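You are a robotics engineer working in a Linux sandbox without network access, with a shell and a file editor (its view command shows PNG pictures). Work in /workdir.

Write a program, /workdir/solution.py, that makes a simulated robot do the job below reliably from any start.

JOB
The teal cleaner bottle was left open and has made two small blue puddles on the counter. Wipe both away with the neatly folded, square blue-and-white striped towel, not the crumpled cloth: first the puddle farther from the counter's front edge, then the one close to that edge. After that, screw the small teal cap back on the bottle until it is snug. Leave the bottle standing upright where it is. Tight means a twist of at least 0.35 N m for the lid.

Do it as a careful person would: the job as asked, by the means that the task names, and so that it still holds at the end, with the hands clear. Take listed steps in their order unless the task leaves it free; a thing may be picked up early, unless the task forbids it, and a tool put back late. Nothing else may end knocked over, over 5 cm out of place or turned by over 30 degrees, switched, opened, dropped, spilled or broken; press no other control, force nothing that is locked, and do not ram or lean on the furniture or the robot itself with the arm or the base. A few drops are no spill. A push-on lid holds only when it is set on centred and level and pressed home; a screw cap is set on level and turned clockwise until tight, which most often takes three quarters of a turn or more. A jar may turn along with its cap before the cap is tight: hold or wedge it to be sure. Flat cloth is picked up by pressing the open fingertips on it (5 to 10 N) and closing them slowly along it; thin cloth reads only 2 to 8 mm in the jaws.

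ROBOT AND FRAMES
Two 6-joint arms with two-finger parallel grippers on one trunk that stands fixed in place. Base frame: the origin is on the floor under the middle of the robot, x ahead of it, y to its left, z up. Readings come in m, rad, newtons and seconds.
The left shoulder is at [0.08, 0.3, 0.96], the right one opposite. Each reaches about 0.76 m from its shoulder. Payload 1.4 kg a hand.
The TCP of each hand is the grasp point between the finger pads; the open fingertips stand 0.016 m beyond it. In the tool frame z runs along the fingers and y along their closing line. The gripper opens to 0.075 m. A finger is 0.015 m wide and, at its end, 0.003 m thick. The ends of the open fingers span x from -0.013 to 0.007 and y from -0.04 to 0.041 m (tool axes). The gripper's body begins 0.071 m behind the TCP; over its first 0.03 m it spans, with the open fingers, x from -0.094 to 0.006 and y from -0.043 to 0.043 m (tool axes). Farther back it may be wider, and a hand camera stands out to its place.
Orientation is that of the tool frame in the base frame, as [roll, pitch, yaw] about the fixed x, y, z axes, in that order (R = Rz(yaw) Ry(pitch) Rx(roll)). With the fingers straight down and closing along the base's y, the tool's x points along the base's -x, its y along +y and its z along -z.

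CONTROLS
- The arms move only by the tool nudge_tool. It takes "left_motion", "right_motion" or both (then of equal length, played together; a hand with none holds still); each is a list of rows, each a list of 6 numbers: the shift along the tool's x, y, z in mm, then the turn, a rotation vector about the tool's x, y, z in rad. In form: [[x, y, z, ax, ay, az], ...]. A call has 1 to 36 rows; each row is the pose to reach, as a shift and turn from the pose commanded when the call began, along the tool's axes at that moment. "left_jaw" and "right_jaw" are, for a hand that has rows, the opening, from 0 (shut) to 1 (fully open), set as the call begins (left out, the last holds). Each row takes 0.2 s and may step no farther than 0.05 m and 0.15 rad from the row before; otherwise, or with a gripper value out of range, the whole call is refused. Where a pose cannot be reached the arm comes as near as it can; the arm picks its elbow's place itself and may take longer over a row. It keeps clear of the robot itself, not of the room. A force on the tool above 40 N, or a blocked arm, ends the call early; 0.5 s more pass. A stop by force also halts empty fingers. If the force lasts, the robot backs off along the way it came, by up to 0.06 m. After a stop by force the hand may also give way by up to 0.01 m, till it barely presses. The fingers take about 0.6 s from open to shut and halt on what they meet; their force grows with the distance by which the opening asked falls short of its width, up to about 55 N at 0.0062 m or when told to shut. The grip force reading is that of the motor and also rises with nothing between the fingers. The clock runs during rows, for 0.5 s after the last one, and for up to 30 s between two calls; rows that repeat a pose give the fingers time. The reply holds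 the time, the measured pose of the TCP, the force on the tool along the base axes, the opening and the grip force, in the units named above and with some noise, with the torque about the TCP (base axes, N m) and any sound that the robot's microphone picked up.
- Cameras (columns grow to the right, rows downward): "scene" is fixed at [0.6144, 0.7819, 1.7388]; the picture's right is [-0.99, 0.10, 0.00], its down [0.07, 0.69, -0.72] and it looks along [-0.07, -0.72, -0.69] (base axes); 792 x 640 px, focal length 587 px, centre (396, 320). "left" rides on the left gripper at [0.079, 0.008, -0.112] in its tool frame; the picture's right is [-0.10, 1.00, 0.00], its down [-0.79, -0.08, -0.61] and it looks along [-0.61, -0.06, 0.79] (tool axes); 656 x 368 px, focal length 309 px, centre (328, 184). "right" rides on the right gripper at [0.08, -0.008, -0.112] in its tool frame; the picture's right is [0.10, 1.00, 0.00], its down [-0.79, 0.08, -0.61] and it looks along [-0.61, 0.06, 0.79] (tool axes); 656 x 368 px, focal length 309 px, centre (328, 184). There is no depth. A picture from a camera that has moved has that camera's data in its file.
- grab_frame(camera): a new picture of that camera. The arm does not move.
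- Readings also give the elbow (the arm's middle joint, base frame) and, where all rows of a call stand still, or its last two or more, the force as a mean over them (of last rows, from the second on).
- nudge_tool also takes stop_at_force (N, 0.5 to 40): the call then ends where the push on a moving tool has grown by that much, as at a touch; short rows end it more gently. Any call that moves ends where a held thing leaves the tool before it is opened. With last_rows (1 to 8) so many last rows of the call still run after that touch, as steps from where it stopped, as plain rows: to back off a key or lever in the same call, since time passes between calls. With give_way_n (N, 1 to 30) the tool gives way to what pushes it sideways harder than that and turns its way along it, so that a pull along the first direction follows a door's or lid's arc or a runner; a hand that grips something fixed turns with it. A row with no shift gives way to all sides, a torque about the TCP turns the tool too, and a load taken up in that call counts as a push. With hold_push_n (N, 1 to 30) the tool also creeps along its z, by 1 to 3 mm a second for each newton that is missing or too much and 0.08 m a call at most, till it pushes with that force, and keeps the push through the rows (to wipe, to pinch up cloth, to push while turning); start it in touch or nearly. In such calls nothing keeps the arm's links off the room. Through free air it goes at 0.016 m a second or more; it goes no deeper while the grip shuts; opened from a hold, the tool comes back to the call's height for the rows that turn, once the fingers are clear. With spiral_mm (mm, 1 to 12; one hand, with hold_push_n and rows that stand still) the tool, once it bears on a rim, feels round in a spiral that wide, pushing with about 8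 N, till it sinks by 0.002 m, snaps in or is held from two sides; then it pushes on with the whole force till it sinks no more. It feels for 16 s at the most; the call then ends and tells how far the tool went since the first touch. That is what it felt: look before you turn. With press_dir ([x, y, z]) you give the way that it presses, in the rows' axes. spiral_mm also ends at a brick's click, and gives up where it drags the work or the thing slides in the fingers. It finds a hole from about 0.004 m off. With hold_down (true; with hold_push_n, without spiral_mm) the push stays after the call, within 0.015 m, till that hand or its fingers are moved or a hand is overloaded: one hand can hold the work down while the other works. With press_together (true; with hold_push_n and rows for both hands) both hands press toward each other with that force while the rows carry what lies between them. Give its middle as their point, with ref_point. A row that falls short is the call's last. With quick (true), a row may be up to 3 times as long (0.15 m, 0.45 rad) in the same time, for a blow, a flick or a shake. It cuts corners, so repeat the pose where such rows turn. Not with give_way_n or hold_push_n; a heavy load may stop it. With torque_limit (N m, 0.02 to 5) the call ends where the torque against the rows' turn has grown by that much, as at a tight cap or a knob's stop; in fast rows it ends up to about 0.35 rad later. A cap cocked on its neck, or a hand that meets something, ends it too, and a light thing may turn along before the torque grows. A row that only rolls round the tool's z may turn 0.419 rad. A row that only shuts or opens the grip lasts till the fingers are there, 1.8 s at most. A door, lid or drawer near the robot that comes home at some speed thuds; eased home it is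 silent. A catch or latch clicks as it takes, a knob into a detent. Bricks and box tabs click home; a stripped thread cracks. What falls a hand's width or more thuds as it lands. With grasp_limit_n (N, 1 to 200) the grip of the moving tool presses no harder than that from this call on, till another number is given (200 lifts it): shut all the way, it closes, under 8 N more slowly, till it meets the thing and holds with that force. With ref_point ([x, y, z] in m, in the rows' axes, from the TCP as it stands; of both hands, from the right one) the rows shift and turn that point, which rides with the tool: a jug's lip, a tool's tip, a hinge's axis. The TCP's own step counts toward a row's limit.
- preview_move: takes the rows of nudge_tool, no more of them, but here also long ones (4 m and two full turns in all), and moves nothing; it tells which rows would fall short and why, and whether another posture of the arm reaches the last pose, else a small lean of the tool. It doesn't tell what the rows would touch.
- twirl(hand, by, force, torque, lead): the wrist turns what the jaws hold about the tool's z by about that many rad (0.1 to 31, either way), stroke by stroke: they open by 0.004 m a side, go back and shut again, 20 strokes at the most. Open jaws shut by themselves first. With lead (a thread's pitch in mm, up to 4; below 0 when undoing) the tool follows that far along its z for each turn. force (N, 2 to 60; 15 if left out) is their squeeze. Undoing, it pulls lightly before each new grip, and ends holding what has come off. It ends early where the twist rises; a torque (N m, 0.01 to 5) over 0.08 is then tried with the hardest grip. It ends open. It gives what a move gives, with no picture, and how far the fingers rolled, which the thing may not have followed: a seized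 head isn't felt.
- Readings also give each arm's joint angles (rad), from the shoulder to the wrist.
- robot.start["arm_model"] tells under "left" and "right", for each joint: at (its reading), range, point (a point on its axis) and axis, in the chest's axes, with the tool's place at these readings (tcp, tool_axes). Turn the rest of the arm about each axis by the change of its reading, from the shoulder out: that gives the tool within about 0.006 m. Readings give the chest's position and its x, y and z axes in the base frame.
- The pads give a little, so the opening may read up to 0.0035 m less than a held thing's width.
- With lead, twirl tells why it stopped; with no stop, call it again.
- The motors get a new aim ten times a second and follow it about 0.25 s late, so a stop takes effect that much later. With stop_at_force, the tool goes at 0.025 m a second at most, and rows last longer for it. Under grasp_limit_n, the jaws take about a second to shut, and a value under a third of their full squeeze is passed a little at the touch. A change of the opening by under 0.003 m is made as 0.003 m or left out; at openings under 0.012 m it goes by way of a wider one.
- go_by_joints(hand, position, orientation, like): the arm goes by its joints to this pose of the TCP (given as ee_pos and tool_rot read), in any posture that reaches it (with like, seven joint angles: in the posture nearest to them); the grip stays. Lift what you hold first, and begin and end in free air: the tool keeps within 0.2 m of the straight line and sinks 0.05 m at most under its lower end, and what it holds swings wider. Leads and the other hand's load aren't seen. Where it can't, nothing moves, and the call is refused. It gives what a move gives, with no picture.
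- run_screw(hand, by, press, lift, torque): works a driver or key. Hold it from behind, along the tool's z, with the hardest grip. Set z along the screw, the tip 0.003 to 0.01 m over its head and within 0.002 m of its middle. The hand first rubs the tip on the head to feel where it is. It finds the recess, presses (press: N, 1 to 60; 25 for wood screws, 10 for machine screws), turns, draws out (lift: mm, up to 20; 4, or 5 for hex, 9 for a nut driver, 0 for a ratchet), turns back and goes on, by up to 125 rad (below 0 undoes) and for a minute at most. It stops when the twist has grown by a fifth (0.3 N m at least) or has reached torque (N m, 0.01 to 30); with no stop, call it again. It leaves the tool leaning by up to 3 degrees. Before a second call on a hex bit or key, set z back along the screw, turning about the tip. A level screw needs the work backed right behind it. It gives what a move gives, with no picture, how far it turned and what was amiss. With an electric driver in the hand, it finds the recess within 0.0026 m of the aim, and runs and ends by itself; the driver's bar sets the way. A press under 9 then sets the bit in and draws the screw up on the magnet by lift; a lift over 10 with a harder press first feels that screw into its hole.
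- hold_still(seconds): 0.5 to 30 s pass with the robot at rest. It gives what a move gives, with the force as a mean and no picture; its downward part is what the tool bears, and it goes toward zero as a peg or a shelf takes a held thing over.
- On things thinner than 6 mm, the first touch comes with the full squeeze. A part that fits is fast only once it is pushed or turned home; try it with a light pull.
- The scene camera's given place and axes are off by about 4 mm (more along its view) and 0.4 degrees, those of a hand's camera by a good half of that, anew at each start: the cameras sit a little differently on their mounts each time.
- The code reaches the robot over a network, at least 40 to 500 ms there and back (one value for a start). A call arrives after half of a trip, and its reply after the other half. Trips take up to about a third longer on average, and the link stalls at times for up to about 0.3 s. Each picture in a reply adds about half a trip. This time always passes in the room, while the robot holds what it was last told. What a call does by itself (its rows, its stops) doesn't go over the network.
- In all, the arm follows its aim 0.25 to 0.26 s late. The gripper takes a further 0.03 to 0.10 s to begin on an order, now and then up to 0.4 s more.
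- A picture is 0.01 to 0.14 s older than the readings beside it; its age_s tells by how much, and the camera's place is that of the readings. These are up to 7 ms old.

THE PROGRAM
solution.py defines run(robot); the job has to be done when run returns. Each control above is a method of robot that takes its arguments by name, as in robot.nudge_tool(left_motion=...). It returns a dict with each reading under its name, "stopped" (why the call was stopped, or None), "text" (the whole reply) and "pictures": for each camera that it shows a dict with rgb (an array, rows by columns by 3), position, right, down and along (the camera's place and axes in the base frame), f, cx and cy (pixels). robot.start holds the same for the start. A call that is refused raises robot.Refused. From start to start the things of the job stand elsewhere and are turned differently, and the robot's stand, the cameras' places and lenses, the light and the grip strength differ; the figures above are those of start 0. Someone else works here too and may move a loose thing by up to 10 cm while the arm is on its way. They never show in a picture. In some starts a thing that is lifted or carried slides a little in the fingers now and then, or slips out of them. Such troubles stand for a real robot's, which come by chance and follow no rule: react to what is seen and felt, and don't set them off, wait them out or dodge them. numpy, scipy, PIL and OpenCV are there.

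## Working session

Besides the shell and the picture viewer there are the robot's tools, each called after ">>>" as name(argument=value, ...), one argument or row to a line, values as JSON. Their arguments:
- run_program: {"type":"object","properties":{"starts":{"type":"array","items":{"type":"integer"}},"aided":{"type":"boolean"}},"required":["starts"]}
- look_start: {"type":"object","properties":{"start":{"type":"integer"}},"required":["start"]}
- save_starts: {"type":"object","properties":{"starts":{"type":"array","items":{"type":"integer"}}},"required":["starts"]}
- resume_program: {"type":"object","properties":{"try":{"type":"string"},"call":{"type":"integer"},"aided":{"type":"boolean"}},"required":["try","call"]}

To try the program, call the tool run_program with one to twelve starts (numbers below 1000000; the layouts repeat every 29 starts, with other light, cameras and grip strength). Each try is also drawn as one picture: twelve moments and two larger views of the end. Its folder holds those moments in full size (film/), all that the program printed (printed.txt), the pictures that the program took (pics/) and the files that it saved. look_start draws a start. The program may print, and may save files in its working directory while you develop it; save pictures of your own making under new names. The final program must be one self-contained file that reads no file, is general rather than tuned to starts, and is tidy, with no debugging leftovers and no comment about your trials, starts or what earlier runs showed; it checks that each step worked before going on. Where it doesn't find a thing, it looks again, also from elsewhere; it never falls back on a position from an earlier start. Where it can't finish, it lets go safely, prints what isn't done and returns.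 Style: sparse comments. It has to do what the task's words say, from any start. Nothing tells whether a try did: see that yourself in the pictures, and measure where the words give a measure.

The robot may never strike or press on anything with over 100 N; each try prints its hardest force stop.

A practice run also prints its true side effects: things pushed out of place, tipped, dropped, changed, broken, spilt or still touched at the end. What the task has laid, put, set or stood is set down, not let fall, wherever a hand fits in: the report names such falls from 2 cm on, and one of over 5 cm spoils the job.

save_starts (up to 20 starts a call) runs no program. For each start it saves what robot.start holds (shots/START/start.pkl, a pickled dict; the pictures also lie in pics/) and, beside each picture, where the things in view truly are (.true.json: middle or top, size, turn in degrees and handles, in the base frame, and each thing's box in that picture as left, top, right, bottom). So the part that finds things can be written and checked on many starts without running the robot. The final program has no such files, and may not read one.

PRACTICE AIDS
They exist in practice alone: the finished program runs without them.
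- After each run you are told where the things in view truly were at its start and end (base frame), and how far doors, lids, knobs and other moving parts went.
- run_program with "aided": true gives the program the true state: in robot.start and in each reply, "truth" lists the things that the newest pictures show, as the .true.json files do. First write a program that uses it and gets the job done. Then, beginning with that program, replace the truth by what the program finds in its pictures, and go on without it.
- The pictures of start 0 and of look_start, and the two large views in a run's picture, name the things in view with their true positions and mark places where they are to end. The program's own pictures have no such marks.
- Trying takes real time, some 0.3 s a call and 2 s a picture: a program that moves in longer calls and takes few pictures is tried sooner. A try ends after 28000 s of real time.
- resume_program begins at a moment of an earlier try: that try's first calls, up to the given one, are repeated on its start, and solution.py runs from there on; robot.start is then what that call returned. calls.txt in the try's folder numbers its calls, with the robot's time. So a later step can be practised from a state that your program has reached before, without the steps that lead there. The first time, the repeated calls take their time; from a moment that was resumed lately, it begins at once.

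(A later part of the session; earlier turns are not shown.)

```bash
cd /workdir && sed -n 1,420p solution.py
```

```text
import itertools

import cv2
import numpy as np
from scipy.ndimage import map_coordinates
from scipy.optimize import least_squares
from scipy.spatial import ConvexHull
from scipy.spatial.transform import Rotation

# Sizes of the things and of the furniture, in m.
COUNTER, SLAB = 0.914, 0.03
CAP_R, CAP_H, MOUTH_R = 0.020, 0.024, 0.018
NECK_R, NECK_TOP = 0.0171, 0.2335
SEATED, PERCHED = 0.009, 0.026  # the cap's middle over the neck's top: on the thread, and merely resting there
BOTTLE_PROFILE = np.array([  # height, half length, half width, squareness
    [0.000, 0.0460, 0.0270, 3.0], [0.004, 0.0495, 0.0300, 3.0], [0.155, 0.0498, 0.0300, 2.9],
    [0.166, 0.0480, 0.0290, 2.6], [0.190, 0.0346, 0.0245, 2.3], [0.210, 0.0230, 0.0203, 2.1],
    [0.221, 0.0182, 0.0174, 2.0], [NECK_TOP, NECK_R, NECK_R, 2.0]])
TOWEL_SIDE, TOWEL_H = 0.161, 0.017
JAW_SPAN = 0.075
FINGERTIP = np.array([0.007, 0.0, 0.016])  # its lower corner, in tool axes

UP = np.array([0.0, 0.0, 1.0])
rad = np.radians
norm = np.linalg.norm


class Trouble(Exception):
    pass


def rot(v):
    return Rotation.from_rotvec(v).as_matrix()


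def rotvec(R):
    return Rotation.from_matrix(R).as_rotvec()


def unit(v):
    return v / norm(v, axis=-1, keepdims=True)


def heading(angle):
    return np.array([np.cos(angle), np.sin(angle), 0.0])


def wrap(angle, period):
    return (angle + period / 2) % period - period / 2


def aim(yaw, pitch):
    """Tool axes with a level closing line and the fingers pitched below the horizon."""
    z = heading(yaw) * np.cos(pitch) - UP * np.sin(pitch)
    y = heading(yaw + np.pi / 2)
    return np.column_stack([np.cross(y, z), y, z])


def yaw_of(R):
    return np.arctan2(-R[0, 1], R[1, 1])


def disc(radius):
    return cv2.getStructuringElement(cv2.MORPH_ELLIPSE, (2 * radius + 1,) * 2)


class View:
    """A picture with its camera."""

    def __init__(self, picture):
        self.rgb = picture["rgb"]
        self.img = self.rgb.astype(np.float32)
        self.f = picture["f"]
        self.centre = np.array([picture["cx"], picture["cy"]]) - 0.5
        self.pos = np.array(picture["position"], float)
        axes = np.column_stack([picture["right"], picture["down"], picture["along"]])
        self.R = Rotation.from_matrix(axes).as_matrix()
        self.size = np.array(self.rgb.shape[1::-1])
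        self.hidden = np.zeros(self.rgb.shape[:2], np.uint8)
        self.arms = []
        pixels = self.img[::4, ::4].reshape(-1, 3)
        low, high = np.percentile(pixels.min(1), [60, 90])
        white = np.median(pixels[(pixels.min(1) >= low) & (pixels.min(1) <= high)], 0) + 1
        r, g, b = (cv2.GaussianBlur(self.img, (0, 0), 0.7) * (white.mean() / white)).transpose(2, 0, 1)
        green = (g - r) / (g + r + 25)
        hue = np.clip((0.34 - np.abs(b - g) / (g + 12)) / 0.1, 0, 1)
        self.teal = (green > 0.14) & (hue > 0.5) & (b < 1.1 * g + 4)
        self.tint = (np.sqrt(np.clip((green - 0.02) / 0.16, 0, 1)) * hue).astype(np.float32)

    def project(self, points):
        d = (np.asarray(points) - self.pos) @ self.R
        return self.centre + self.f * d[..., :2] / np.maximum(d[..., 2:], 1e-3)

    def rays(self, uv):
        d = (np.asarray(uv, float) - self.centre) / self.f
        return np.concatenate([d, np.ones_like(d[..., :1])], -1) @ self.R.T

    def on_level(self, uv, z):
        d = self.rays(uv)
        return self.pos + d * (z - self.pos[2]) / np.minimum(d[..., 2:], -1e-6)

    def inside(self, uv, margin=1):
        return np.all((uv >= margin) & (uv <= self.size - 1 - margin), -1)

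    def sample(self, layer, uv):
        return map_coordinates(layer, [uv[..., 1], uv[..., 0]], order=1, mode="nearest")

    def hide(self, points, grow=0):
        hull = cv2.convexHull(np.clip(self.project(points), -5000, 5000).astype(np.int32))
        cv2.fillConvexPoly(self.hidden, hull, 1)
        if grow:
            cv2.polylines(self.hidden, [hull], True, 1, 2 * grow)


def outline(view, foot, axis, radius, height, parts, bevel=0.0):
    """Picture points and outward normals of a cylinder's outline.

    parts maps "top", "foot" and "side" to the share of each that is wanted."""
    toward = view.pos - foot
    level = toward @ axis
    flat = toward - level * axis
    u = unit(flat)
    v = np.cross(axis, u)
    tangent = np.arccos(min(0.99, radius / norm(flat)))
    points, along = [], []
    for name, h, r, far in (("top", height, radius - bevel, level > height), ("foot", 0.0, radius, level < 0)):
        if name in parts:
            a = np.linspace(-1, 1, 25) * parts[name]
            a = np.pi + a * (np.pi - tangent) if far else a * tangent
            c, s = np.cos(a)[:, None], np.sin(a)[:, None]
            points.append(foot + h * axis + r * (c * u + s * v))
            along.append(c * v - s * u)
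    if "side" in parts:
        h = np.linspace(*parts["side"], 10)[:, None] * height
        for a in (tangent, -tangent):
            points.append(foot + h * axis + radius * (np.cos(a) * u + np.sin(a) * v))
            along.append(np.tile(axis, (10, 1)))
    points, along = np.vstack(points), np.vstack(along)
    uv = view.project(points)
    normals = unit(view.project(points + 1e-4 * along) - uv) @ [[0, 1], [-1, 0]]
    middle = view.project(foot + axis * height / 2)
    return uv, normals * np.sign(np.sum(normals * (uv - middle), 1))[:, None]


def search_outline(view, shape, guess, reach):
    """The place within reach of the guess where the shape best borders a teal patch."""
    ray = unit(guess - view.pos)
    distance = norm(guess - view.pos)
    best = (-1.0, guess)
    pad = int(min(220, 1.3 * reach * view.f / distance)) + 2
    layer = np.pad(np.where(view.hidden > 0, np.nan, view.tint), 2 * pad + 8, constant_values=np.nan)
    for scale in np.exp(np.arange(-1, 1.01, 0.25) * min(reach / distance, 0.2)):
        place = view.pos + ray * distance * scale
        uv, normals = shape(place)
        score = np.zeros((2 * pad + 1, 2 * pad + 1), np.float32)
        gap = np.clip(0.0012 * view.f / distance, 1.5, 3.0)
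        for point, normal in zip(uv, normals):
            if view.inside(point, 6 - pad):
                (u0, v0), (u1, v1) = np.round([point - gap * normal, point + gap * normal]).astype(int) + pad + 8
                n = 2 * pad + 1
                score += np.nan_to_num(layer[v0:v0 + n, u0:u0 + n] - layer[v1:v1 + n, u1:u1 + n])
        v, u = np.unravel_index(score.argmax(), score.shape)
        if score[v, u] / len(uv) > best[0]:
            moved = view.rays(view.project(place) + [u - pad, v - pad])
            best = (score[v, u] / len(uv), view.pos + moved * ((place - view.pos) @ view.R[:, 2]))
    return best


def find_edges(view, layer, uv, normals, reach):
    """For each point, how far along its normal the layer falls off, and a weight."""
    steps = np.arange(-reach - 3, reach + 3.01, 0.5)
    at = uv[:, None] + steps[None, :, None] * normals[:, None]
    colour = np.stack([view.sample(view.img[..., k], at) for k in range(3)], -1)
    values = view.sample(layer, at)
    slope = norm(colour[:, 2:] - colour[:, :-2], axis=-1)[:, 5:-5]
    border = np.clip(values[:, :-12] - values[:, 12:], 0, 1)
    offsets = steps[6:-6]
    peak = (slope * border).argmax(1)
    rows = np.arange(len(uv))
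    near = (np.abs(offsets - offsets[peak][:, None]) < 1.6) * slope ** 2 + 1e-9
    shift = (near * offsets).sum(1) / near.sum(1)
    weight = np.clip(slope[rows, peak] / 20, 0, 1) * (border[rows, peak] > 0.25)
    clear = view.inside(uv + shift[:, None] * normals, 3) & (view.sample(view.hidden, uv) == 0)
    return uv + shift[:, None] * normals, normals, weight * clear


def fit_outline(view, shape, start, spread, prior=None, hollow=None):
    """Refines the shape's parameters on the picture's edges; also gives the share of edges that agree.

    hollow is a further shape along which light gives way to dark."""
    x = np.array(start, float)
    prior = start if prior is None else prior
    parts = [(shape, view.tint, 1)] + ([(hollow, np.log(view.img[..., 1] + 8), 2.5)] if hollow else [])
    for reach in (5, 3, 2.5):
        found = [find_edges(view, layer, *part(x), reach * wider) for part, layer, wider in parts]
        edges, normals, weight = (np.concatenate(column) for column in zip(*found))

        def off(y):
            return np.sum((np.vstack([part(y)[0] for part, _, _ in parts]) - edges) * normals, 1)

        x = least_squares(lambda y: np.r_[weight * off(y) / 0.4, (y - prior) / spread], x,
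                          loss="soft_l1", x_scale=spread, max_nfev=12).x
    return x, np.mean((weight > 0.15) & (np.abs(off(x)) < 1.2))


def neck_shape(view, axis=UP):
    return lambda top: outline(view, top - 0.016 * axis, axis, NECK_R, 0.016, {"top": 0.95, "side": (0.45, 0.92)})


def cap_shape(view, parts, axis=UP):
    def shape(x):
        a = axis if len(x) == 3 else unit(axis + np.r_[x[3:], 0])
        return outline(view, x[:3] - a * CAP_H / 2, a, CAP_R, CAP_H, parts, bevel=0.0016)

    return shape


def mouth_shape(view):
    """The near half of the opening of a cap that is seen from below."""
    def shape(x):
        axis = unit(UP + np.r_[x[3:], 0])
        uv, normals = outline(view, x[:3] - axis * (CAP_H / 2 + 0.01), axis, MOUTH_R, 0.01, {"top": 0.7})
        return uv, -normals

    return shape


STANDING_CAP = {"top": 0.9, "foot": 0.9, "side": (0.1, 0.85)}
SCREWED_CAP = {"top": 0.9, "side": (0.1, 0.85)}
HELD_CAP = {"top": 0.55, "foot": 0.97, "side": (0.02, 0.25)}


def locate(view, shape, guess, reach, least=0.5):
    score, place = search_outline(view, shape, guess, reach)
    if score < 0.3:
        return None
    place, share = fit_outline(view, shape, place, np.full(3, 0.02))
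    return place if share >= least else None


def box(low, high):
    return np.stack(np.meshgrid(*zip(low, high)), -1).reshape(-1, 3)


def straight_edges(view):
    """Normals of the planes through the camera and each straight edge, and the edges' lengths."""
    grey = np.clip(330 * (view.img.mean(2) / 255) ** 0.6, 0, 255).astype(np.uint8)
    found = cv2.createLineSegmentDetector(cv2.LSD_REFINE_STD, 0.8, 0.6, 1.0).detect(grey)[0]
    ends = np.zeros((0, 2, 2)) if found is None else found.reshape(-1, 2, 2)
    skip = cv2.dilate(view.hidden | view.teal, np.ones((15, 15), np.uint8))
    lengths = norm(ends[:, 0] - ends[:, 1], axis=1)
    covered = sum(view.sample(skip, ends[:, 0] * t + ends[:, 1] * (1 - t)) for t in (0.1, 0.5, 0.9))
    keep = (lengths > 18) & (covered < 2)
    return unit(np.cross(view.rays(ends[keep, 0]), view.rays(ends[keep, 1]))), lengths[keep]


def hand_hull(opening):
    """Points on the fingers, the gripper's body, the wrist and, last, the camera, in tool axes."""
    half = opening / 2
    finger = np.array([(0.007, half + 0.004, 0.016), (-0.013, half + 0.004, 0.016), (0.007, half + 0.012, -0.015),
                       (0.007, half + 0.022, -0.045), (-0.055, half + 0.022, -0.045), (0.007, half + 0.028, -0.071),
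                       (-0.094, half + 0.028, -0.071)])
    return np.vstack([finger, finger * [1, -1, 1], [(-0.044, 0, -0.071), (0.006, 0, -0.071)],
                      box([-0.094, -0.048, -0.1], [0.006, 0.048, -0.071]),
                      box([-0.08, -0.035, -0.2], [-0.01, 0.035, -0.14]),
                      box([0.067, -0.02, -0.124], [0.092, 0.02, -0.1])])


class Hand:
    """One arm. Poses are true ones: the readings corrected by joint offsets that its camera measures."""

    JOINTS = [0, 1, 3, 4, 5, 6]
    STIFFNESS = np.array([80.0, 80.0, 80.0, 10.0, 10.0, 10.0])
    OFFSET_SPREAD = rad([0.4, 0.4, 0.4, 2.5, 2.5, 3.0])
    EASY = np.array([0.0, 0.4, 1.5, 0.0, 1.57, 0.0])

    def __init__(self, link, side):
        self.link, self.side = link, side
        model = link.reading["arm_model"][side]
        chest = np.array(link.reading["chest position"])
        self.q0 = np.array(model["at"])[self.JOINTS]
        self.axes = unit(np.array(model["axis"])[self.JOINTS])
        self.points = np.array(model["point"])[self.JOINTS] + chest
        self.low, self.high = (np.array(model["range"])[self.JOINTS] + [0.04, -0.04]).T
        self.low[2] = 0.3
        self.shoulder = self.points[0, :2]
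        self.p0 = np.array(model["tcp"]) + chest
        self.R0 = Rotation.from_matrix(np.array(model["tool_axes"]).T).as_matrix()
        self.offsets = np.zeros(6)
        self.lines = []
        self.sent = self.read_pose()
        self.adrift = False  # after a stop or a row that fell short, the commanded pose is only roughly known

    def get(self, name):
        return self.link.reading[f"{self.side}_{name}"]

    def angles(self):
        return np.array(self.get("joint angles"))[self.JOINTS]

    def read_pose(self):
        return np.array(self.get("ee_pos")), Rotation.from_euler("xyz", self.get("tool_rot")).as_matrix()

    def bearing(self, p):
        x, y = np.asarray(p)[:2] - self.shoulder
        return np.arctan2(y, x), np.hypot(x, y)

    def rest_pose(self, swing=0.0):
        return np.r_[self.shoulder, 1.02] + 0.18 * heading(swing), aim(swing, rad(80))

    def chain(self, q):
        R, t, axes, points = np.eye(3), np.zeros(3), [], []
        for axis, point, turn in zip(self.axes, self.points, rot(self.axes * (q - self.q0)[:, None])):
            axes.append(R @ axis)
            points.append(R @ point + t)
            t = t + R @ (point - turn @ point)
            R = R @ turn
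        return R @ self.p0 + t, R @ self.R0, np.array(axes), np.array(points)

    def fk(self, q):
        return self.chain(q)[:2]

    def jacobian(self, q):
        p, _, axes, points = self.chain(q)
        return np.vstack([np.cross(axes, p - points).T, axes.T])

    def ik(self, p, R, seed=None, strict=True):
        """Joint readings for a true pose, or None if it is out of reach."""
        q = self.EASY if seed is None else seed
        scale = np.array([1, 1, 1, 0.2, 0.2, 0.2])
        for _ in range(40):
            at, turned, axes, points = self.chain(q + self.offsets)
            miss = np.r_[p - at, rotvec(R @ turned.T)] * scale
            if norm(miss) < 1e-4:
                return q
            J = np.vstack([np.cross(axes, at - points).T, axes.T]) * scale[:, None]
            step = np.linalg.solve(J.T @ J + 1e-5 * np.eye(6), J.T @ miss)
            barred = (q <= self.low) & (step < 0) | (q >= self.high) & (step > 0)
            if barred.any():
                J = J * ~barred
                step = np.linalg.solve(J.T @ J + 1e-5 * np.eye(6), J.T @ miss)
            if np.abs(step).max() < 1e-4:
                break
            q = np.clip(q + step * min(1, 0.4 / np.abs(step).max()), self.low, self.high)
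        return None if strict else q

    def corrected(self, p, R, q):
        (a, A), (b, B) = self.fk(q), self.fk(q + self.offsets)
        return b + B @ A.T @ (p - a), B @ A.T @ R

    def pose(self):
        return self.corrected(*self.read_pose(), self.angles())

    def sent_angles(self):
        q = self.angles()
        for _ in range(4):
            at, turned = self.fk(q)
            J = self.jacobian(q)
            miss = np.r_[self.sent[0] - at, rotvec(self.sent[1] @ turned.T)]
            q = q + np.linalg.solve(J.T @ J + 1e-6 * np.eye(6), J.T @ miss)
        return q

    def cover(self, view):
        """Marks what this arm hides in another camera's picture."""
        p, R, _, points = self.chain(self.angles() + self.offsets)
        joints = [points[1], points[2], points[3], points[4], p + R @ [-0.044, 0, -0.11]]
        for a, b in zip(joints, joints[1:]):
            view.hide(np.vstack([end + box([-0.04] * 3, [0.04] * 3) for end in (a, b)]), grow=3)
        view.hide(p + hand_hull(self.get("grip_width"))[:-8] @ R.T, grow=5)
        view.hide(p + box([-0.02, -0.02, -0.13], [0.095, 0.02, -0.095]) @ R.T, grow=3)

    def look(self, picture=None, level=False):
        view = View(picture or self.link.picture(self.side))
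        p, R = self.read_pose()
        half = self.get("grip_width") / 2
        for s in (-1, 1):
            finger = [(0.007, half + 0.001, 0.016), (0.007, half + 0.004, 0.016), (0.007, half + 0.027, -0.071),
                      (0.0, half + 0.022, -0.045), (-0.08, half + 0.001, -0.06), (-0.08, half + 0.03, -0.07)]
            view.hide(p + np.array(finger) * [1, s, 1] @ R.T)
        view.hide(p + box([-0.09, -0.058, -0.1], [0.007, 0.058, -0.066]) @ R.T)
        if level:
            self.learn_offsets(view)
        view.pos, view.R = self.corrected(view.pos, view.R, self.angles())
        return view

    def learn_offsets(self, view):
        """Fits the joint offsets so that the room's straight edges run along the base axes."""
        normals, lengths = straight_edges(view)
        q = self.angles()
        if len(lengths) < 6 or any(norm(q - angles) < 0.15 for angles, _, _ in self.lines):
            return
        if not self.lines:
            grid = rad(np.arange(-9, 9.1, 0.75))
            turns = np.stack(np.meshgrid(grid, grid, grid), -1).reshape(-1, 3)
            skew = np.abs(np.einsum("kij,nj->kni", rot(turns), normals)).min(2)
            best = turns[(np.exp(-0.5 * (skew / (0.008 + 0.3 / lengths)) ** 2) @ lengths).argmax()]
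            self.offsets[3:] = np.linalg.lstsq(self.jacobian(q)[3:, 3:], best, rcond=0.1)[0]
        self.lines.append((q, normals @ self.fk(q)[1], lengths))
        for gate in (0.03, 0.015, 0.012):
            information, pull = np.diag(self.OFFSET_SPREAD ** -2.0), -self.offsets / self.OFFSET_SPREAD ** 2
            for angles, in_tool, lengths in self.lines:
                _, R, axes, _ = self.chain(angles + self.offsets)
                n = in_tool @ R.T
                along = np.eye(3)[np.abs(n).argmin(1)]
                skew = np.sum(n * along, 1)
                weight = (1 / (0.003 + 1.5 * lengths ** -1.5)) ** 2 * np.exp(-(skew / (gate + 0.2 / lengths)) ** 2)
                A = np.cross(n, along)
                H, g = A.T @ (A * weight[:, None]), -A.T @ (skew * weight)
                # The arm also flexes a little differently in each posture.
                soften = np.linalg.inv(np.eye(3) + H * rad(0.4) ** 2)
                information = information + axes @ soften @ H @ axes.T
                pull = pull + axes @ soften @ g
            self.offsets = self.offsets + np.linalg.solve(information, pull)

    def send(self, path, jaw=None, **options):
        """Plays joint vectors as rows; tells whether they were cut short."""
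        poses = [self.fk(q) for q in path]
        for i in range(0, len(poses), 36):
            p, R = self.sent
            part = poses[i:i + 36]
            rows = [np.r_[R.T @ (a - p) * 1000, rotvec(R.T @ A)].tolist() for a, A in part]
```

>>> run_program(
  starts=[9719,9769,9844,9891,9957,10014,10091,10145,10191,10254,10322,10388],
)

```text
start 9719: the program ran to its end; ended at 363 s after 230 calls; force stops 0; side effects: none; picture: runs/062_start9719/film.png
truly, at the start (base frame, m): folded tea towel middle [0.53, 0.25, 0.922], turned -90.0 degrees; cleaner bottle middle [0.617, -0.27, 1.038], turned 69.0 degrees; dish cloth middle [0.552, 0.482, 0.927], its own corners [[0.472, 0.519, 0.915], [0.485, 0.46, 0.916], [0.619, 0.38, 0.915], [0.628, 0.589, 0.915]], 53% lying open; lid middle [0.4, -0.13, 0.926], turned -90.0 degrees; utensil drawer middle [0.538, 0.178, 0.727], slid to 0.0 (shut 0.0, open 0.42); towel drawer middle [0.537, -0.49, 0.725], slid to 0.0 (shut 0.0, open 0.42); mug middle [0.655, -0.43, 0.961], turned -120.0 degrees
truly, at the end (base frame, m): folded tea towel middle [0.536, 0.237, 0.922], turned -95.0 degrees; cleaner bottle middle [0.612, -0.268, 1.038], turned 62.0 degrees; dish cloth middle [0.552, 0.482, 0.927], its own corners [[0.472, 0.519, 0.915], [0.485, 0.46, 0.916], [0.619, 0.38, 0.915], [0.628, 0.589, 0.915]], 53% lying open; lid middle [0.612, -0.268, 1.154], turned 30.0 degrees; utensil drawer middle [0.538, 0.178, 0.727], slid to 0.0 (shut 0.0, open 0.42); mug middle [0.655, -0.43, 0.961], turned -120.0 degrees
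truly, parts that move: utensil drawer slides from 0 (shut) to 420 (open) mm: 0 at the start, 0 to 0 on the way, 0 at the end; towel drawer slides from 0 (shut) to 420 (open) mm: 0 at the start, 0 to 0 on the way, 0 at the end
Both puddles are wiped and the cap is tight.

start 9769: the program ran to its end; ended at 392 s after 224 calls; force stops 0; side effects: none; picture: runs/062_start9769/film.png
truly, at the start (base frame, m): folded tea towel middle [0.68, 0.3, 0.922], turned -90.0 degrees; cleaner bottle middle [0.532, -0.243, 1.038], turned -114.0 degrees; lid middle [0.55, -0.08, 0.926], turned -90.0 degrees; utensil drawer middle [0.688, 0.228, 0.727], slid to 0.0 (shut 0.0, open 0.42); dish cloth middle [0.702, 0.532, 0.927], its own corners [[0.622, 0.569, 0.915], [0.635, 0.51, 0.916], [0.769, 0.43, 0.915], [0.778, 0.639, 0.915]], 53% lying open; towel drawer middle [0.687, -0.44, 0.725], slid to 0.0 (shut 0.0, open 0.42)
truly, at the end (base frame, m): folded tea towel middle [0.681, 0.299, 0.922], turned -91.0 degrees; cleaner bottle middle [0.526, -0.24, 1.038], turned -116.0 degrees; lid middle [0.526, -0.24, 1.154], turned 56.0 degrees
truly, parts that move: utensil drawer slides from 0 (shut) to 420 (open) mm: 0 at the start, 0 to 0 on the way, 0 at the end; towel drawer slides from 0 (shut) to 420 (open) mm: 0 at the start, 0 to 0 on the way, 0 at the end
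Both puddles are wiped and the cap is tight.

start 9844: the program ran to its end; ended at 338 s after 209 calls; force stops 0; side effects: none; picture: runs/062_start9844/film.png
truly, at the start (base frame, m): folded tea towel middle [0.73, 0.35, 0.922], turned -90.0 degrees; cleaner bottle middle [0.66, -0.236, 1.038], turned -20.0 degrees; lid middle [0.6, -0.03, 0.926], turned -90.0 degrees; utensil drawer middle [0.738, 0.278, 0.727], slid to 0.0 (shut 0.0, open 0.42); towel drawer middle [0.737, -0.39, 0.725], slid to 0.0 (shut 0.0, open 0.42)
truly, at the end (base frame, m): folded tea towel middle [0.729, 0.346, 0.922], turned -93.0 degrees; cleaner bottle middle [0.648, -0.232, 1.038], turned -23.0 degrees; lid middle [0.648, -0.232, 1.154], turned 37.0 degrees
truly, parts that move: utensil drawer slides from 0 (shut) to 420 (open) mm: 0 at the start, 0 to 0 on the way, 0 at the end; towel drawer slides from 0 (shut) to 420 (open) mm: 0 at the start, 0 to 0 on the way, 0 at the end
Both puddles are wiped and the cap is tight.

start 9891: the program ran to its end; ended at 298 s after 191 calls; force stops 0; side effects: none; picture: runs/062_start9891/film.png
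truly, at the start (base frame, m): folded tea towel middle [0.68, 0.3, 0.922], turned -90.0 degrees; cleaner bottle middle [0.543, -0.16, 1.038], turned -169.0 degrees; lid middle [0.55, -0.08, 0.926], turned -90.0 degrees; utensil drawer middle [0.688, 0.228, 0.727], slid to 0.0 (shut 0.0, open 0.42); towel drawer middle [0.687, -0.44, 0.725], slid to 0.0 (shut 0.0, open 0.42); dish cloth middle [0.702, 0.532, 0.927], its own corners [[0.622, 0.569, 0.915], [0.635, 0.51, 0.916], [0.769, 0.43, 0.915], [0.778, 0.639, 0.915]], 53% lying open
truly, at the end (base frame, m): folded tea towel middle [0.683, 0.301, 0.922], turned -89.0 degrees; cleaner bottle middle [0.531, -0.169, 1.038], turned -170.0 degrees; lid middle [0.531, -0.169, 1.154], turned 67.0 degrees
truly, parts that move: utensil drawer slides from 0 (shut) to 420 (open) mm: 0 at the start, 0 to 0 on the way, 0 at the end; towel drawer slides from 0 (shut) to 420 (open) mm: 0 at the start, 0 to 0 on the way, 0 at the end
Both puddles are wiped and the cap is tight.

start 9957: the program ran to its end; ended at 385 s after 243 calls; force stops 0; side effects: none; picture: runs/062_start9957/film.png
truly, at the start (base frame, m): folded tea towel middle [0.68, 0.35, 0.922], turned -90.0 degrees; cleaner bottle middle [0.631, -0.084, 1.038], turned -66.0 degrees; lid middle [0.55, -0.03, 0.926], turned -90.0 degrees; utensil drawer middle [0.688, 0.278, 0.727], slid to 0.0 (shut 0.0, open 0.42); towel drawer middle [0.687, -0.39, 0.725], slid to 0.0 (shut 0.0, open 0.42); dish cloth middle [0.702, 0.582, 0.927], its own corners [[0.622, 0.619, 0.915], [0.635, 0.56, 0.916], [0.769, 0.48, 0.915], [0.778, 0.689, 0.915]], 53% lying open; mug middle [0.805, -0.33, 0.961], turned -120.0 degrees
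truly, at the end (base frame, m): folded tea towel middle [0.684, 0.333, 0.922], turned -91.0 degrees; cleaner bottle middle [0.64, -0.08, 1.038], turned -70.0 degrees
truly, parts that move: utensil drawer slides from 0 (shut) to 420 (open) mm: 0 at the start, 0 to 0 on the way, 0 at the end; towel drawer slides from 0 (shut) to 420 (open) mm: 0 at the start, 0 to 0 on the way, 0 at the end
Both puddles are wiped and the cap is tight.

start 10014: the program ran to its end; ended at 335 s after 215 calls; force stops 0; side effects: none; picture: runs/062_start10014/film.png
truly, at the start (base frame, m): folded tea towel middle [0.68, 0.35, 0.922], turned -90.0 degrees; cleaner bottle middle [0.673, -0.148, 1.038], turned 121.0 degrees; lid middle [0.55, -0.03, 0.926], turned -90.0 degrees; utensil drawer middle [0.688, 0.278, 0.727], slid to 0.0 (shut 0.0, open 0.42); towel drawer middle [0.687, -0.39, 0.725], slid to 0.0 (shut 0.0, open 0.42); dish cloth middle [0.702, 0.582, 0.927], its own corners [[0.622, 0.619, 0.915], [0.635, 0.56, 0.916], [0.769, 0.48, 0.915], [0.778, 0.689, 0.915]], 53% lying open; mug middle [0.805, -0.33, 0.961], turned -120.0 degrees
truly, at the end (base frame, m): folded tea towel middle [0.696, 0.358, 0.922], turned -91.0 degrees; cleaner bottle middle [0.671, -0.155, 1.038], turned 118.0 degrees
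truly, parts that move: utensil drawer slides from 0 (shut) to 420 (open) mm: 0 at the start, 0 to 0 on the way, 0 at the end; towel drawer slides from 0 (shut) to 420 (open) mm: 0 at the start, 0 to 0 on the way, 0 at the end
Both puddles are wiped and the cap is tight.

start 10091: the program ran to its end; ended at 353 s after 210 calls; force stops 0; side effects: none; picture: runs/062_start10091/film.png
truly, at the start (base frame, m): folded tea towel middle [0.68, 0.35, 0.922], turned -90.0 degrees; cleaner bottle middle [0.644, -0.054, 1.038], turned -94.0 degrees; lid middle [0.55, -0.03, 0.926], turned -90.0 degrees; utensil drawer middle [0.688, 0.278, 0.727], slid to 0.0 (shut 0.0, open 0.42); towel drawer middle [0.687, -0.39, 0.725], slid to 0.0 (shut 0.0, open 0.42); dish cloth middle [0.702, 0.582, 0.927], its own corners [[0.622, 0.619, 0.915], [0.635, 0.56, 0.916], [0.769, 0.48, 0.915], [0.778, 0.689, 0.915]], 53% lying open
truly, at the end (base frame, m): folded tea towel middle [0.687, 0.335, 0.922], turned -90.0 degrees; cleaner bottle middle [0.642, -0.055, 1.038], turned -94.0 degrees
truly, parts that move: utensil drawer slides from 0 (shut) to 420 (open) mm: 0 at the start, 0 to 0 on the way, 0 at the end; towel drawer slides from 0 (shut) to 420 (open) mm: 0 at the start, 0 to 0 on the way, 0 at the end
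Both puddles are wiped and the cap is tight.

start 10145: the program ran to its end; ended at 349 s after 206 calls; force stops 0; side effects: none; picture: runs/062_start10145/film.png
truly, at the start (base frame, m): folded tea towel middle [0.68, 0.3, 0.922], turned -90.0 degrees; cleaner bottle middle [0.615, -0.218, 1.038], turned -173.0 degrees; lid middle [0.55, -0.08, 0.926], turned -90.0 degrees; utensil drawer middle [0.688, 0.228, 0.727], slid to 0.0 (shut 0.0, open 0.42); towel drawer middle [0.687, -0.44, 0.725], slid to 0.0 (shut 0.0, open 0.42); dish cloth middle [0.702, 0.532, 0.927], its own corners [[0.622, 0.569, 0.915], [0.635, 0.51, 0.916], [0.769, 0.43, 0.915], [0.778, 0.639, 0.915]], 53% lying open; mug middle [0.805, -0.38, 0.961], turned -120.0 degrees
truly, at the end (base frame, m): folded tea towel middle [0.693, 0.291, 0.922], turned -88.0 degrees; cleaner bottle middle [0.613, -0.214, 1.038], turned -166.0 degrees; lid middle [0.613, -0.214, 1.154], turned 34.0 degrees
truly, parts that move: utensil drawer slides from 0 (shut) to 420 (open) mm: 0 at the start, 0 to 0 on the way, 0 at the end; towel drawer slides from 0 (shut) to 420 (open) mm: 0 at the start, 0 to 0 on the way, 0 at the end
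Both puddles are wiped and the cap is tight.

start 10191: the program ran to its end; ended at 333 s after 210 calls; force stops 0; side effects: none; picture: runs/062_start10191/film.png
truly, at the start (base frame, m): folded tea towel middle [0.68, 0.3, 0.922], turned -90.0 degrees; cleaner bottle middle [0.627, -0.282, 1.038], turned 148.0 degrees; lid middle [0.55, -0.08, 0.926], turned -90.0 degrees; utensil drawer middle [0.688, 0.228, 0.727], slid to 0.0 (shut 0.0, open 0.42); towel drawer middle [0.687, -0.44, 0.725], slid to 0.0 (shut 0.0, open 0.42); dish cloth middle [0.702, 0.532, 0.927], its own corners [[0.622, 0.569, 0.915], [0.635, 0.51, 0.916], [0.769, 0.43, 0.915], [0.778, 0.639, 0.915]], 53% lying open; mug middle [0.805, -0.38, 0.961], turned -120.0 degrees
truly, at the end (base frame, m): folded tea towel middle [0.683, 0.304, 0.922], turned -92.0 degrees; cleaner bottle middle [0.622, -0.279, 1.038], turned 147.0 degrees; lid middle [0.622, -0.279, 1.154], turned 36.0 degrees
truly, parts that move: utensil drawer slides from 0 (shut) to 420 (open) mm: 0 at the start, 0 to 0 on the way, 0 at the end; towel drawer slides from 0 (shut) to 420 (open) mm: 0 at the start, 0 to 0 on the way, 0 at the end
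Both puddles are wiped and the cap is tight.

start 10254: the program ran to its end; ended at 373 s after 234 calls; force stops 0; side effects: none; picture: runs/062_start10254/film.png
truly, at the start (base frame, m): folded tea towel middle [0.68, 0.25, 0.922], turned -90.0 degrees; cleaner bottle middle [0.679, -0.218, 1.038], turned -143.0 degrees; lid middle [0.55, -0.13, 0.926], turned -90.0 degrees; utensil drawer middle [0.688, 0.178, 0.727], slid to 0.0 (shut 0.0, open 0.42); dish cloth middle [0.702, 0.482, 0.927], its own corners [[0.622, 0.519, 0.915], [0.635, 0.46, 0.916], [0.769, 0.38, 0.915], [0.778, 0.589, 0.915]], 53% lying open; towel drawer middle [0.687, -0.49, 0.725], slid to 0.0 (shut 0.0, open 0.42); mug middle [0.805, -0.43, 0.961], turned -120.0 degrees
truly, at the end (base frame, m): folded tea towel middle [0.686, 0.247, 0.922], turned -96.0 degrees; cleaner bottle middle [0.678, -0.213, 1.038], turned -143.0 degrees
truly, parts that move: utensil drawer slides from 0 (shut) to 420 (open) mm: 0 at the start, 0 to 0 on the way, 0 at the end; towel drawer slides from 0 (shut) to 420 (open) mm: 0 at the start, 0 to 0 on the way, 0 at the end
Both puddles are wiped and the cap is tight.

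start 10322: the program ran to its end; ended at 408 s after 245 calls; force stops 0; side effects: none; picture: runs/062_start10322/film.png
truly, at the start (base frame, m): folded tea towel middle [0.68, 0.3, 0.922], turned -90.0 degrees; cleaner bottle middle [0.648, -0.251, 1.038], turned 69.0 degrees; lid middle [0.55, -0.08, 0.926], turned -90.0 degrees; utensil drawer middle [0.688, 0.228, 0.727], slid to 0.0 (shut 0.0, open 0.42); towel drawer middle [0.687, -0.44, 0.725], slid to 0.0 (shut 0.0, open 0.42); dish cloth middle [0.702, 0.532, 0.927], its own corners [[0.622, 0.569, 0.915], [0.635, 0.51, 0.916], [0.769, 0.43, 0.915], [0.778, 0.639, 0.915]], 53% lying open; mug middle [0.805, -0.38, 0.961], turned -120.0 degrees
truly, at the end (base frame, m): folded tea towel middle [0.683, 0.296, 0.922], turned -91.0 degrees; cleaner bottle middle [0.645, -0.253, 1.038], turned 67.0 degrees; lid middle [0.645, -0.253, 1.154], turned 29.0 degrees
truly, parts that move: utensil drawer slides from 0 (shut) to 420 (open) mm: 0 at the start, 0 to 0 on the way, 0 at the end; towel drawer slides from 0 (shut) to 420 (open) mm: 0 at the start, 0 to 0 on the way, 0 at the end
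Both puddles are wiped and the cap is tight.

start 10388: the program ran to its end; ended at 402 s after 261 calls; force stops 0; side effects: none; picture: runs/062_start10388/film.png
truly, at the start (base frame, m): folded tea towel middle [0.68, 0.3, 0.922], turned -90.0 degrees; cleaner bottle middle [0.694, -0.213, 1.038], turned 54.0 degrees; lid middle [0.55, -0.08, 0.926], turned -90.0 degrees; utensil drawer middle [0.688, 0.228, 0.727], slid to 0.0 (shut 0.0, open 0.42); towel drawer middle [0.687, -0.44, 0.725], slid to 0.0 (shut 0.0, open 0.42); dish cloth middle [0.702, 0.532, 0.927], its own corners [[0.622, 0.569, 0.915], [0.635, 0.51, 0.916], [0.769, 0.43, 0.915], [0.778, 0.639, 0.915]], 53% lying open; mug middle [0.805, -0.38, 0.961], turned -120.0 degrees
truly, at the end (base frame, m): folded tea towel middle [0.683, 0.298, 0.922], turned -96.0 degrees; cleaner bottle middle [0.692, -0.215, 1.038], turned 59.0 degrees
truly, parts that move: utensil drawer slides from 0 (shut) to 420 (open) mm: 0 at the start, 0 to 0 on the way, 0 at the end; towel drawer slides from 0 (shut) to 420 (open) mm: 0 at the start, 0 to 0 on the way, 0 at the end
Both puddles are wiped and the cap is tight.
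```

```bash
cd /workdir/dev && cmp ../solution.py final_061.py && echo same && python3 chk.py 062 0 12 && cp v.png v1.png && python3 chk2.py 062 0 12 && cp v.png v2.png && for d in ../runs/062_*; do echo "== $d"; cat $d/printed.txt; done
```

```text
same
== ../runs/062_start10014
Both puddles are wiped and the cap is tight.
== ../runs/062_start10091
Both puddles are wiped and the cap is tight.
== ../runs/062_start10145
Both puddles are wiped and the cap is tight.
== ../runs/062_start10191
Both puddles are wiped and the cap is tight.
== ../runs/062_start10254
Both puddles are wiped and the cap is tight.
== ../runs/062_start10322
Both puddles are wiped and the cap is tight.
== ../runs/062_start10388
Both puddles are wiped and the cap is tight.
== ../runs/062_start9719
Both puddles are wiped and the cap is tight.
== ../runs/062_start9769
Both puddles are wiped and the cap is tight.
== ../runs/062_start9844
Both puddles are wiped and the cap is tight.
== ../runs/062_start9891
Both puddles are wiped and the cap is tight.
== ../runs/062_start9957
Both puddles are wiped and the cap is tight.
```

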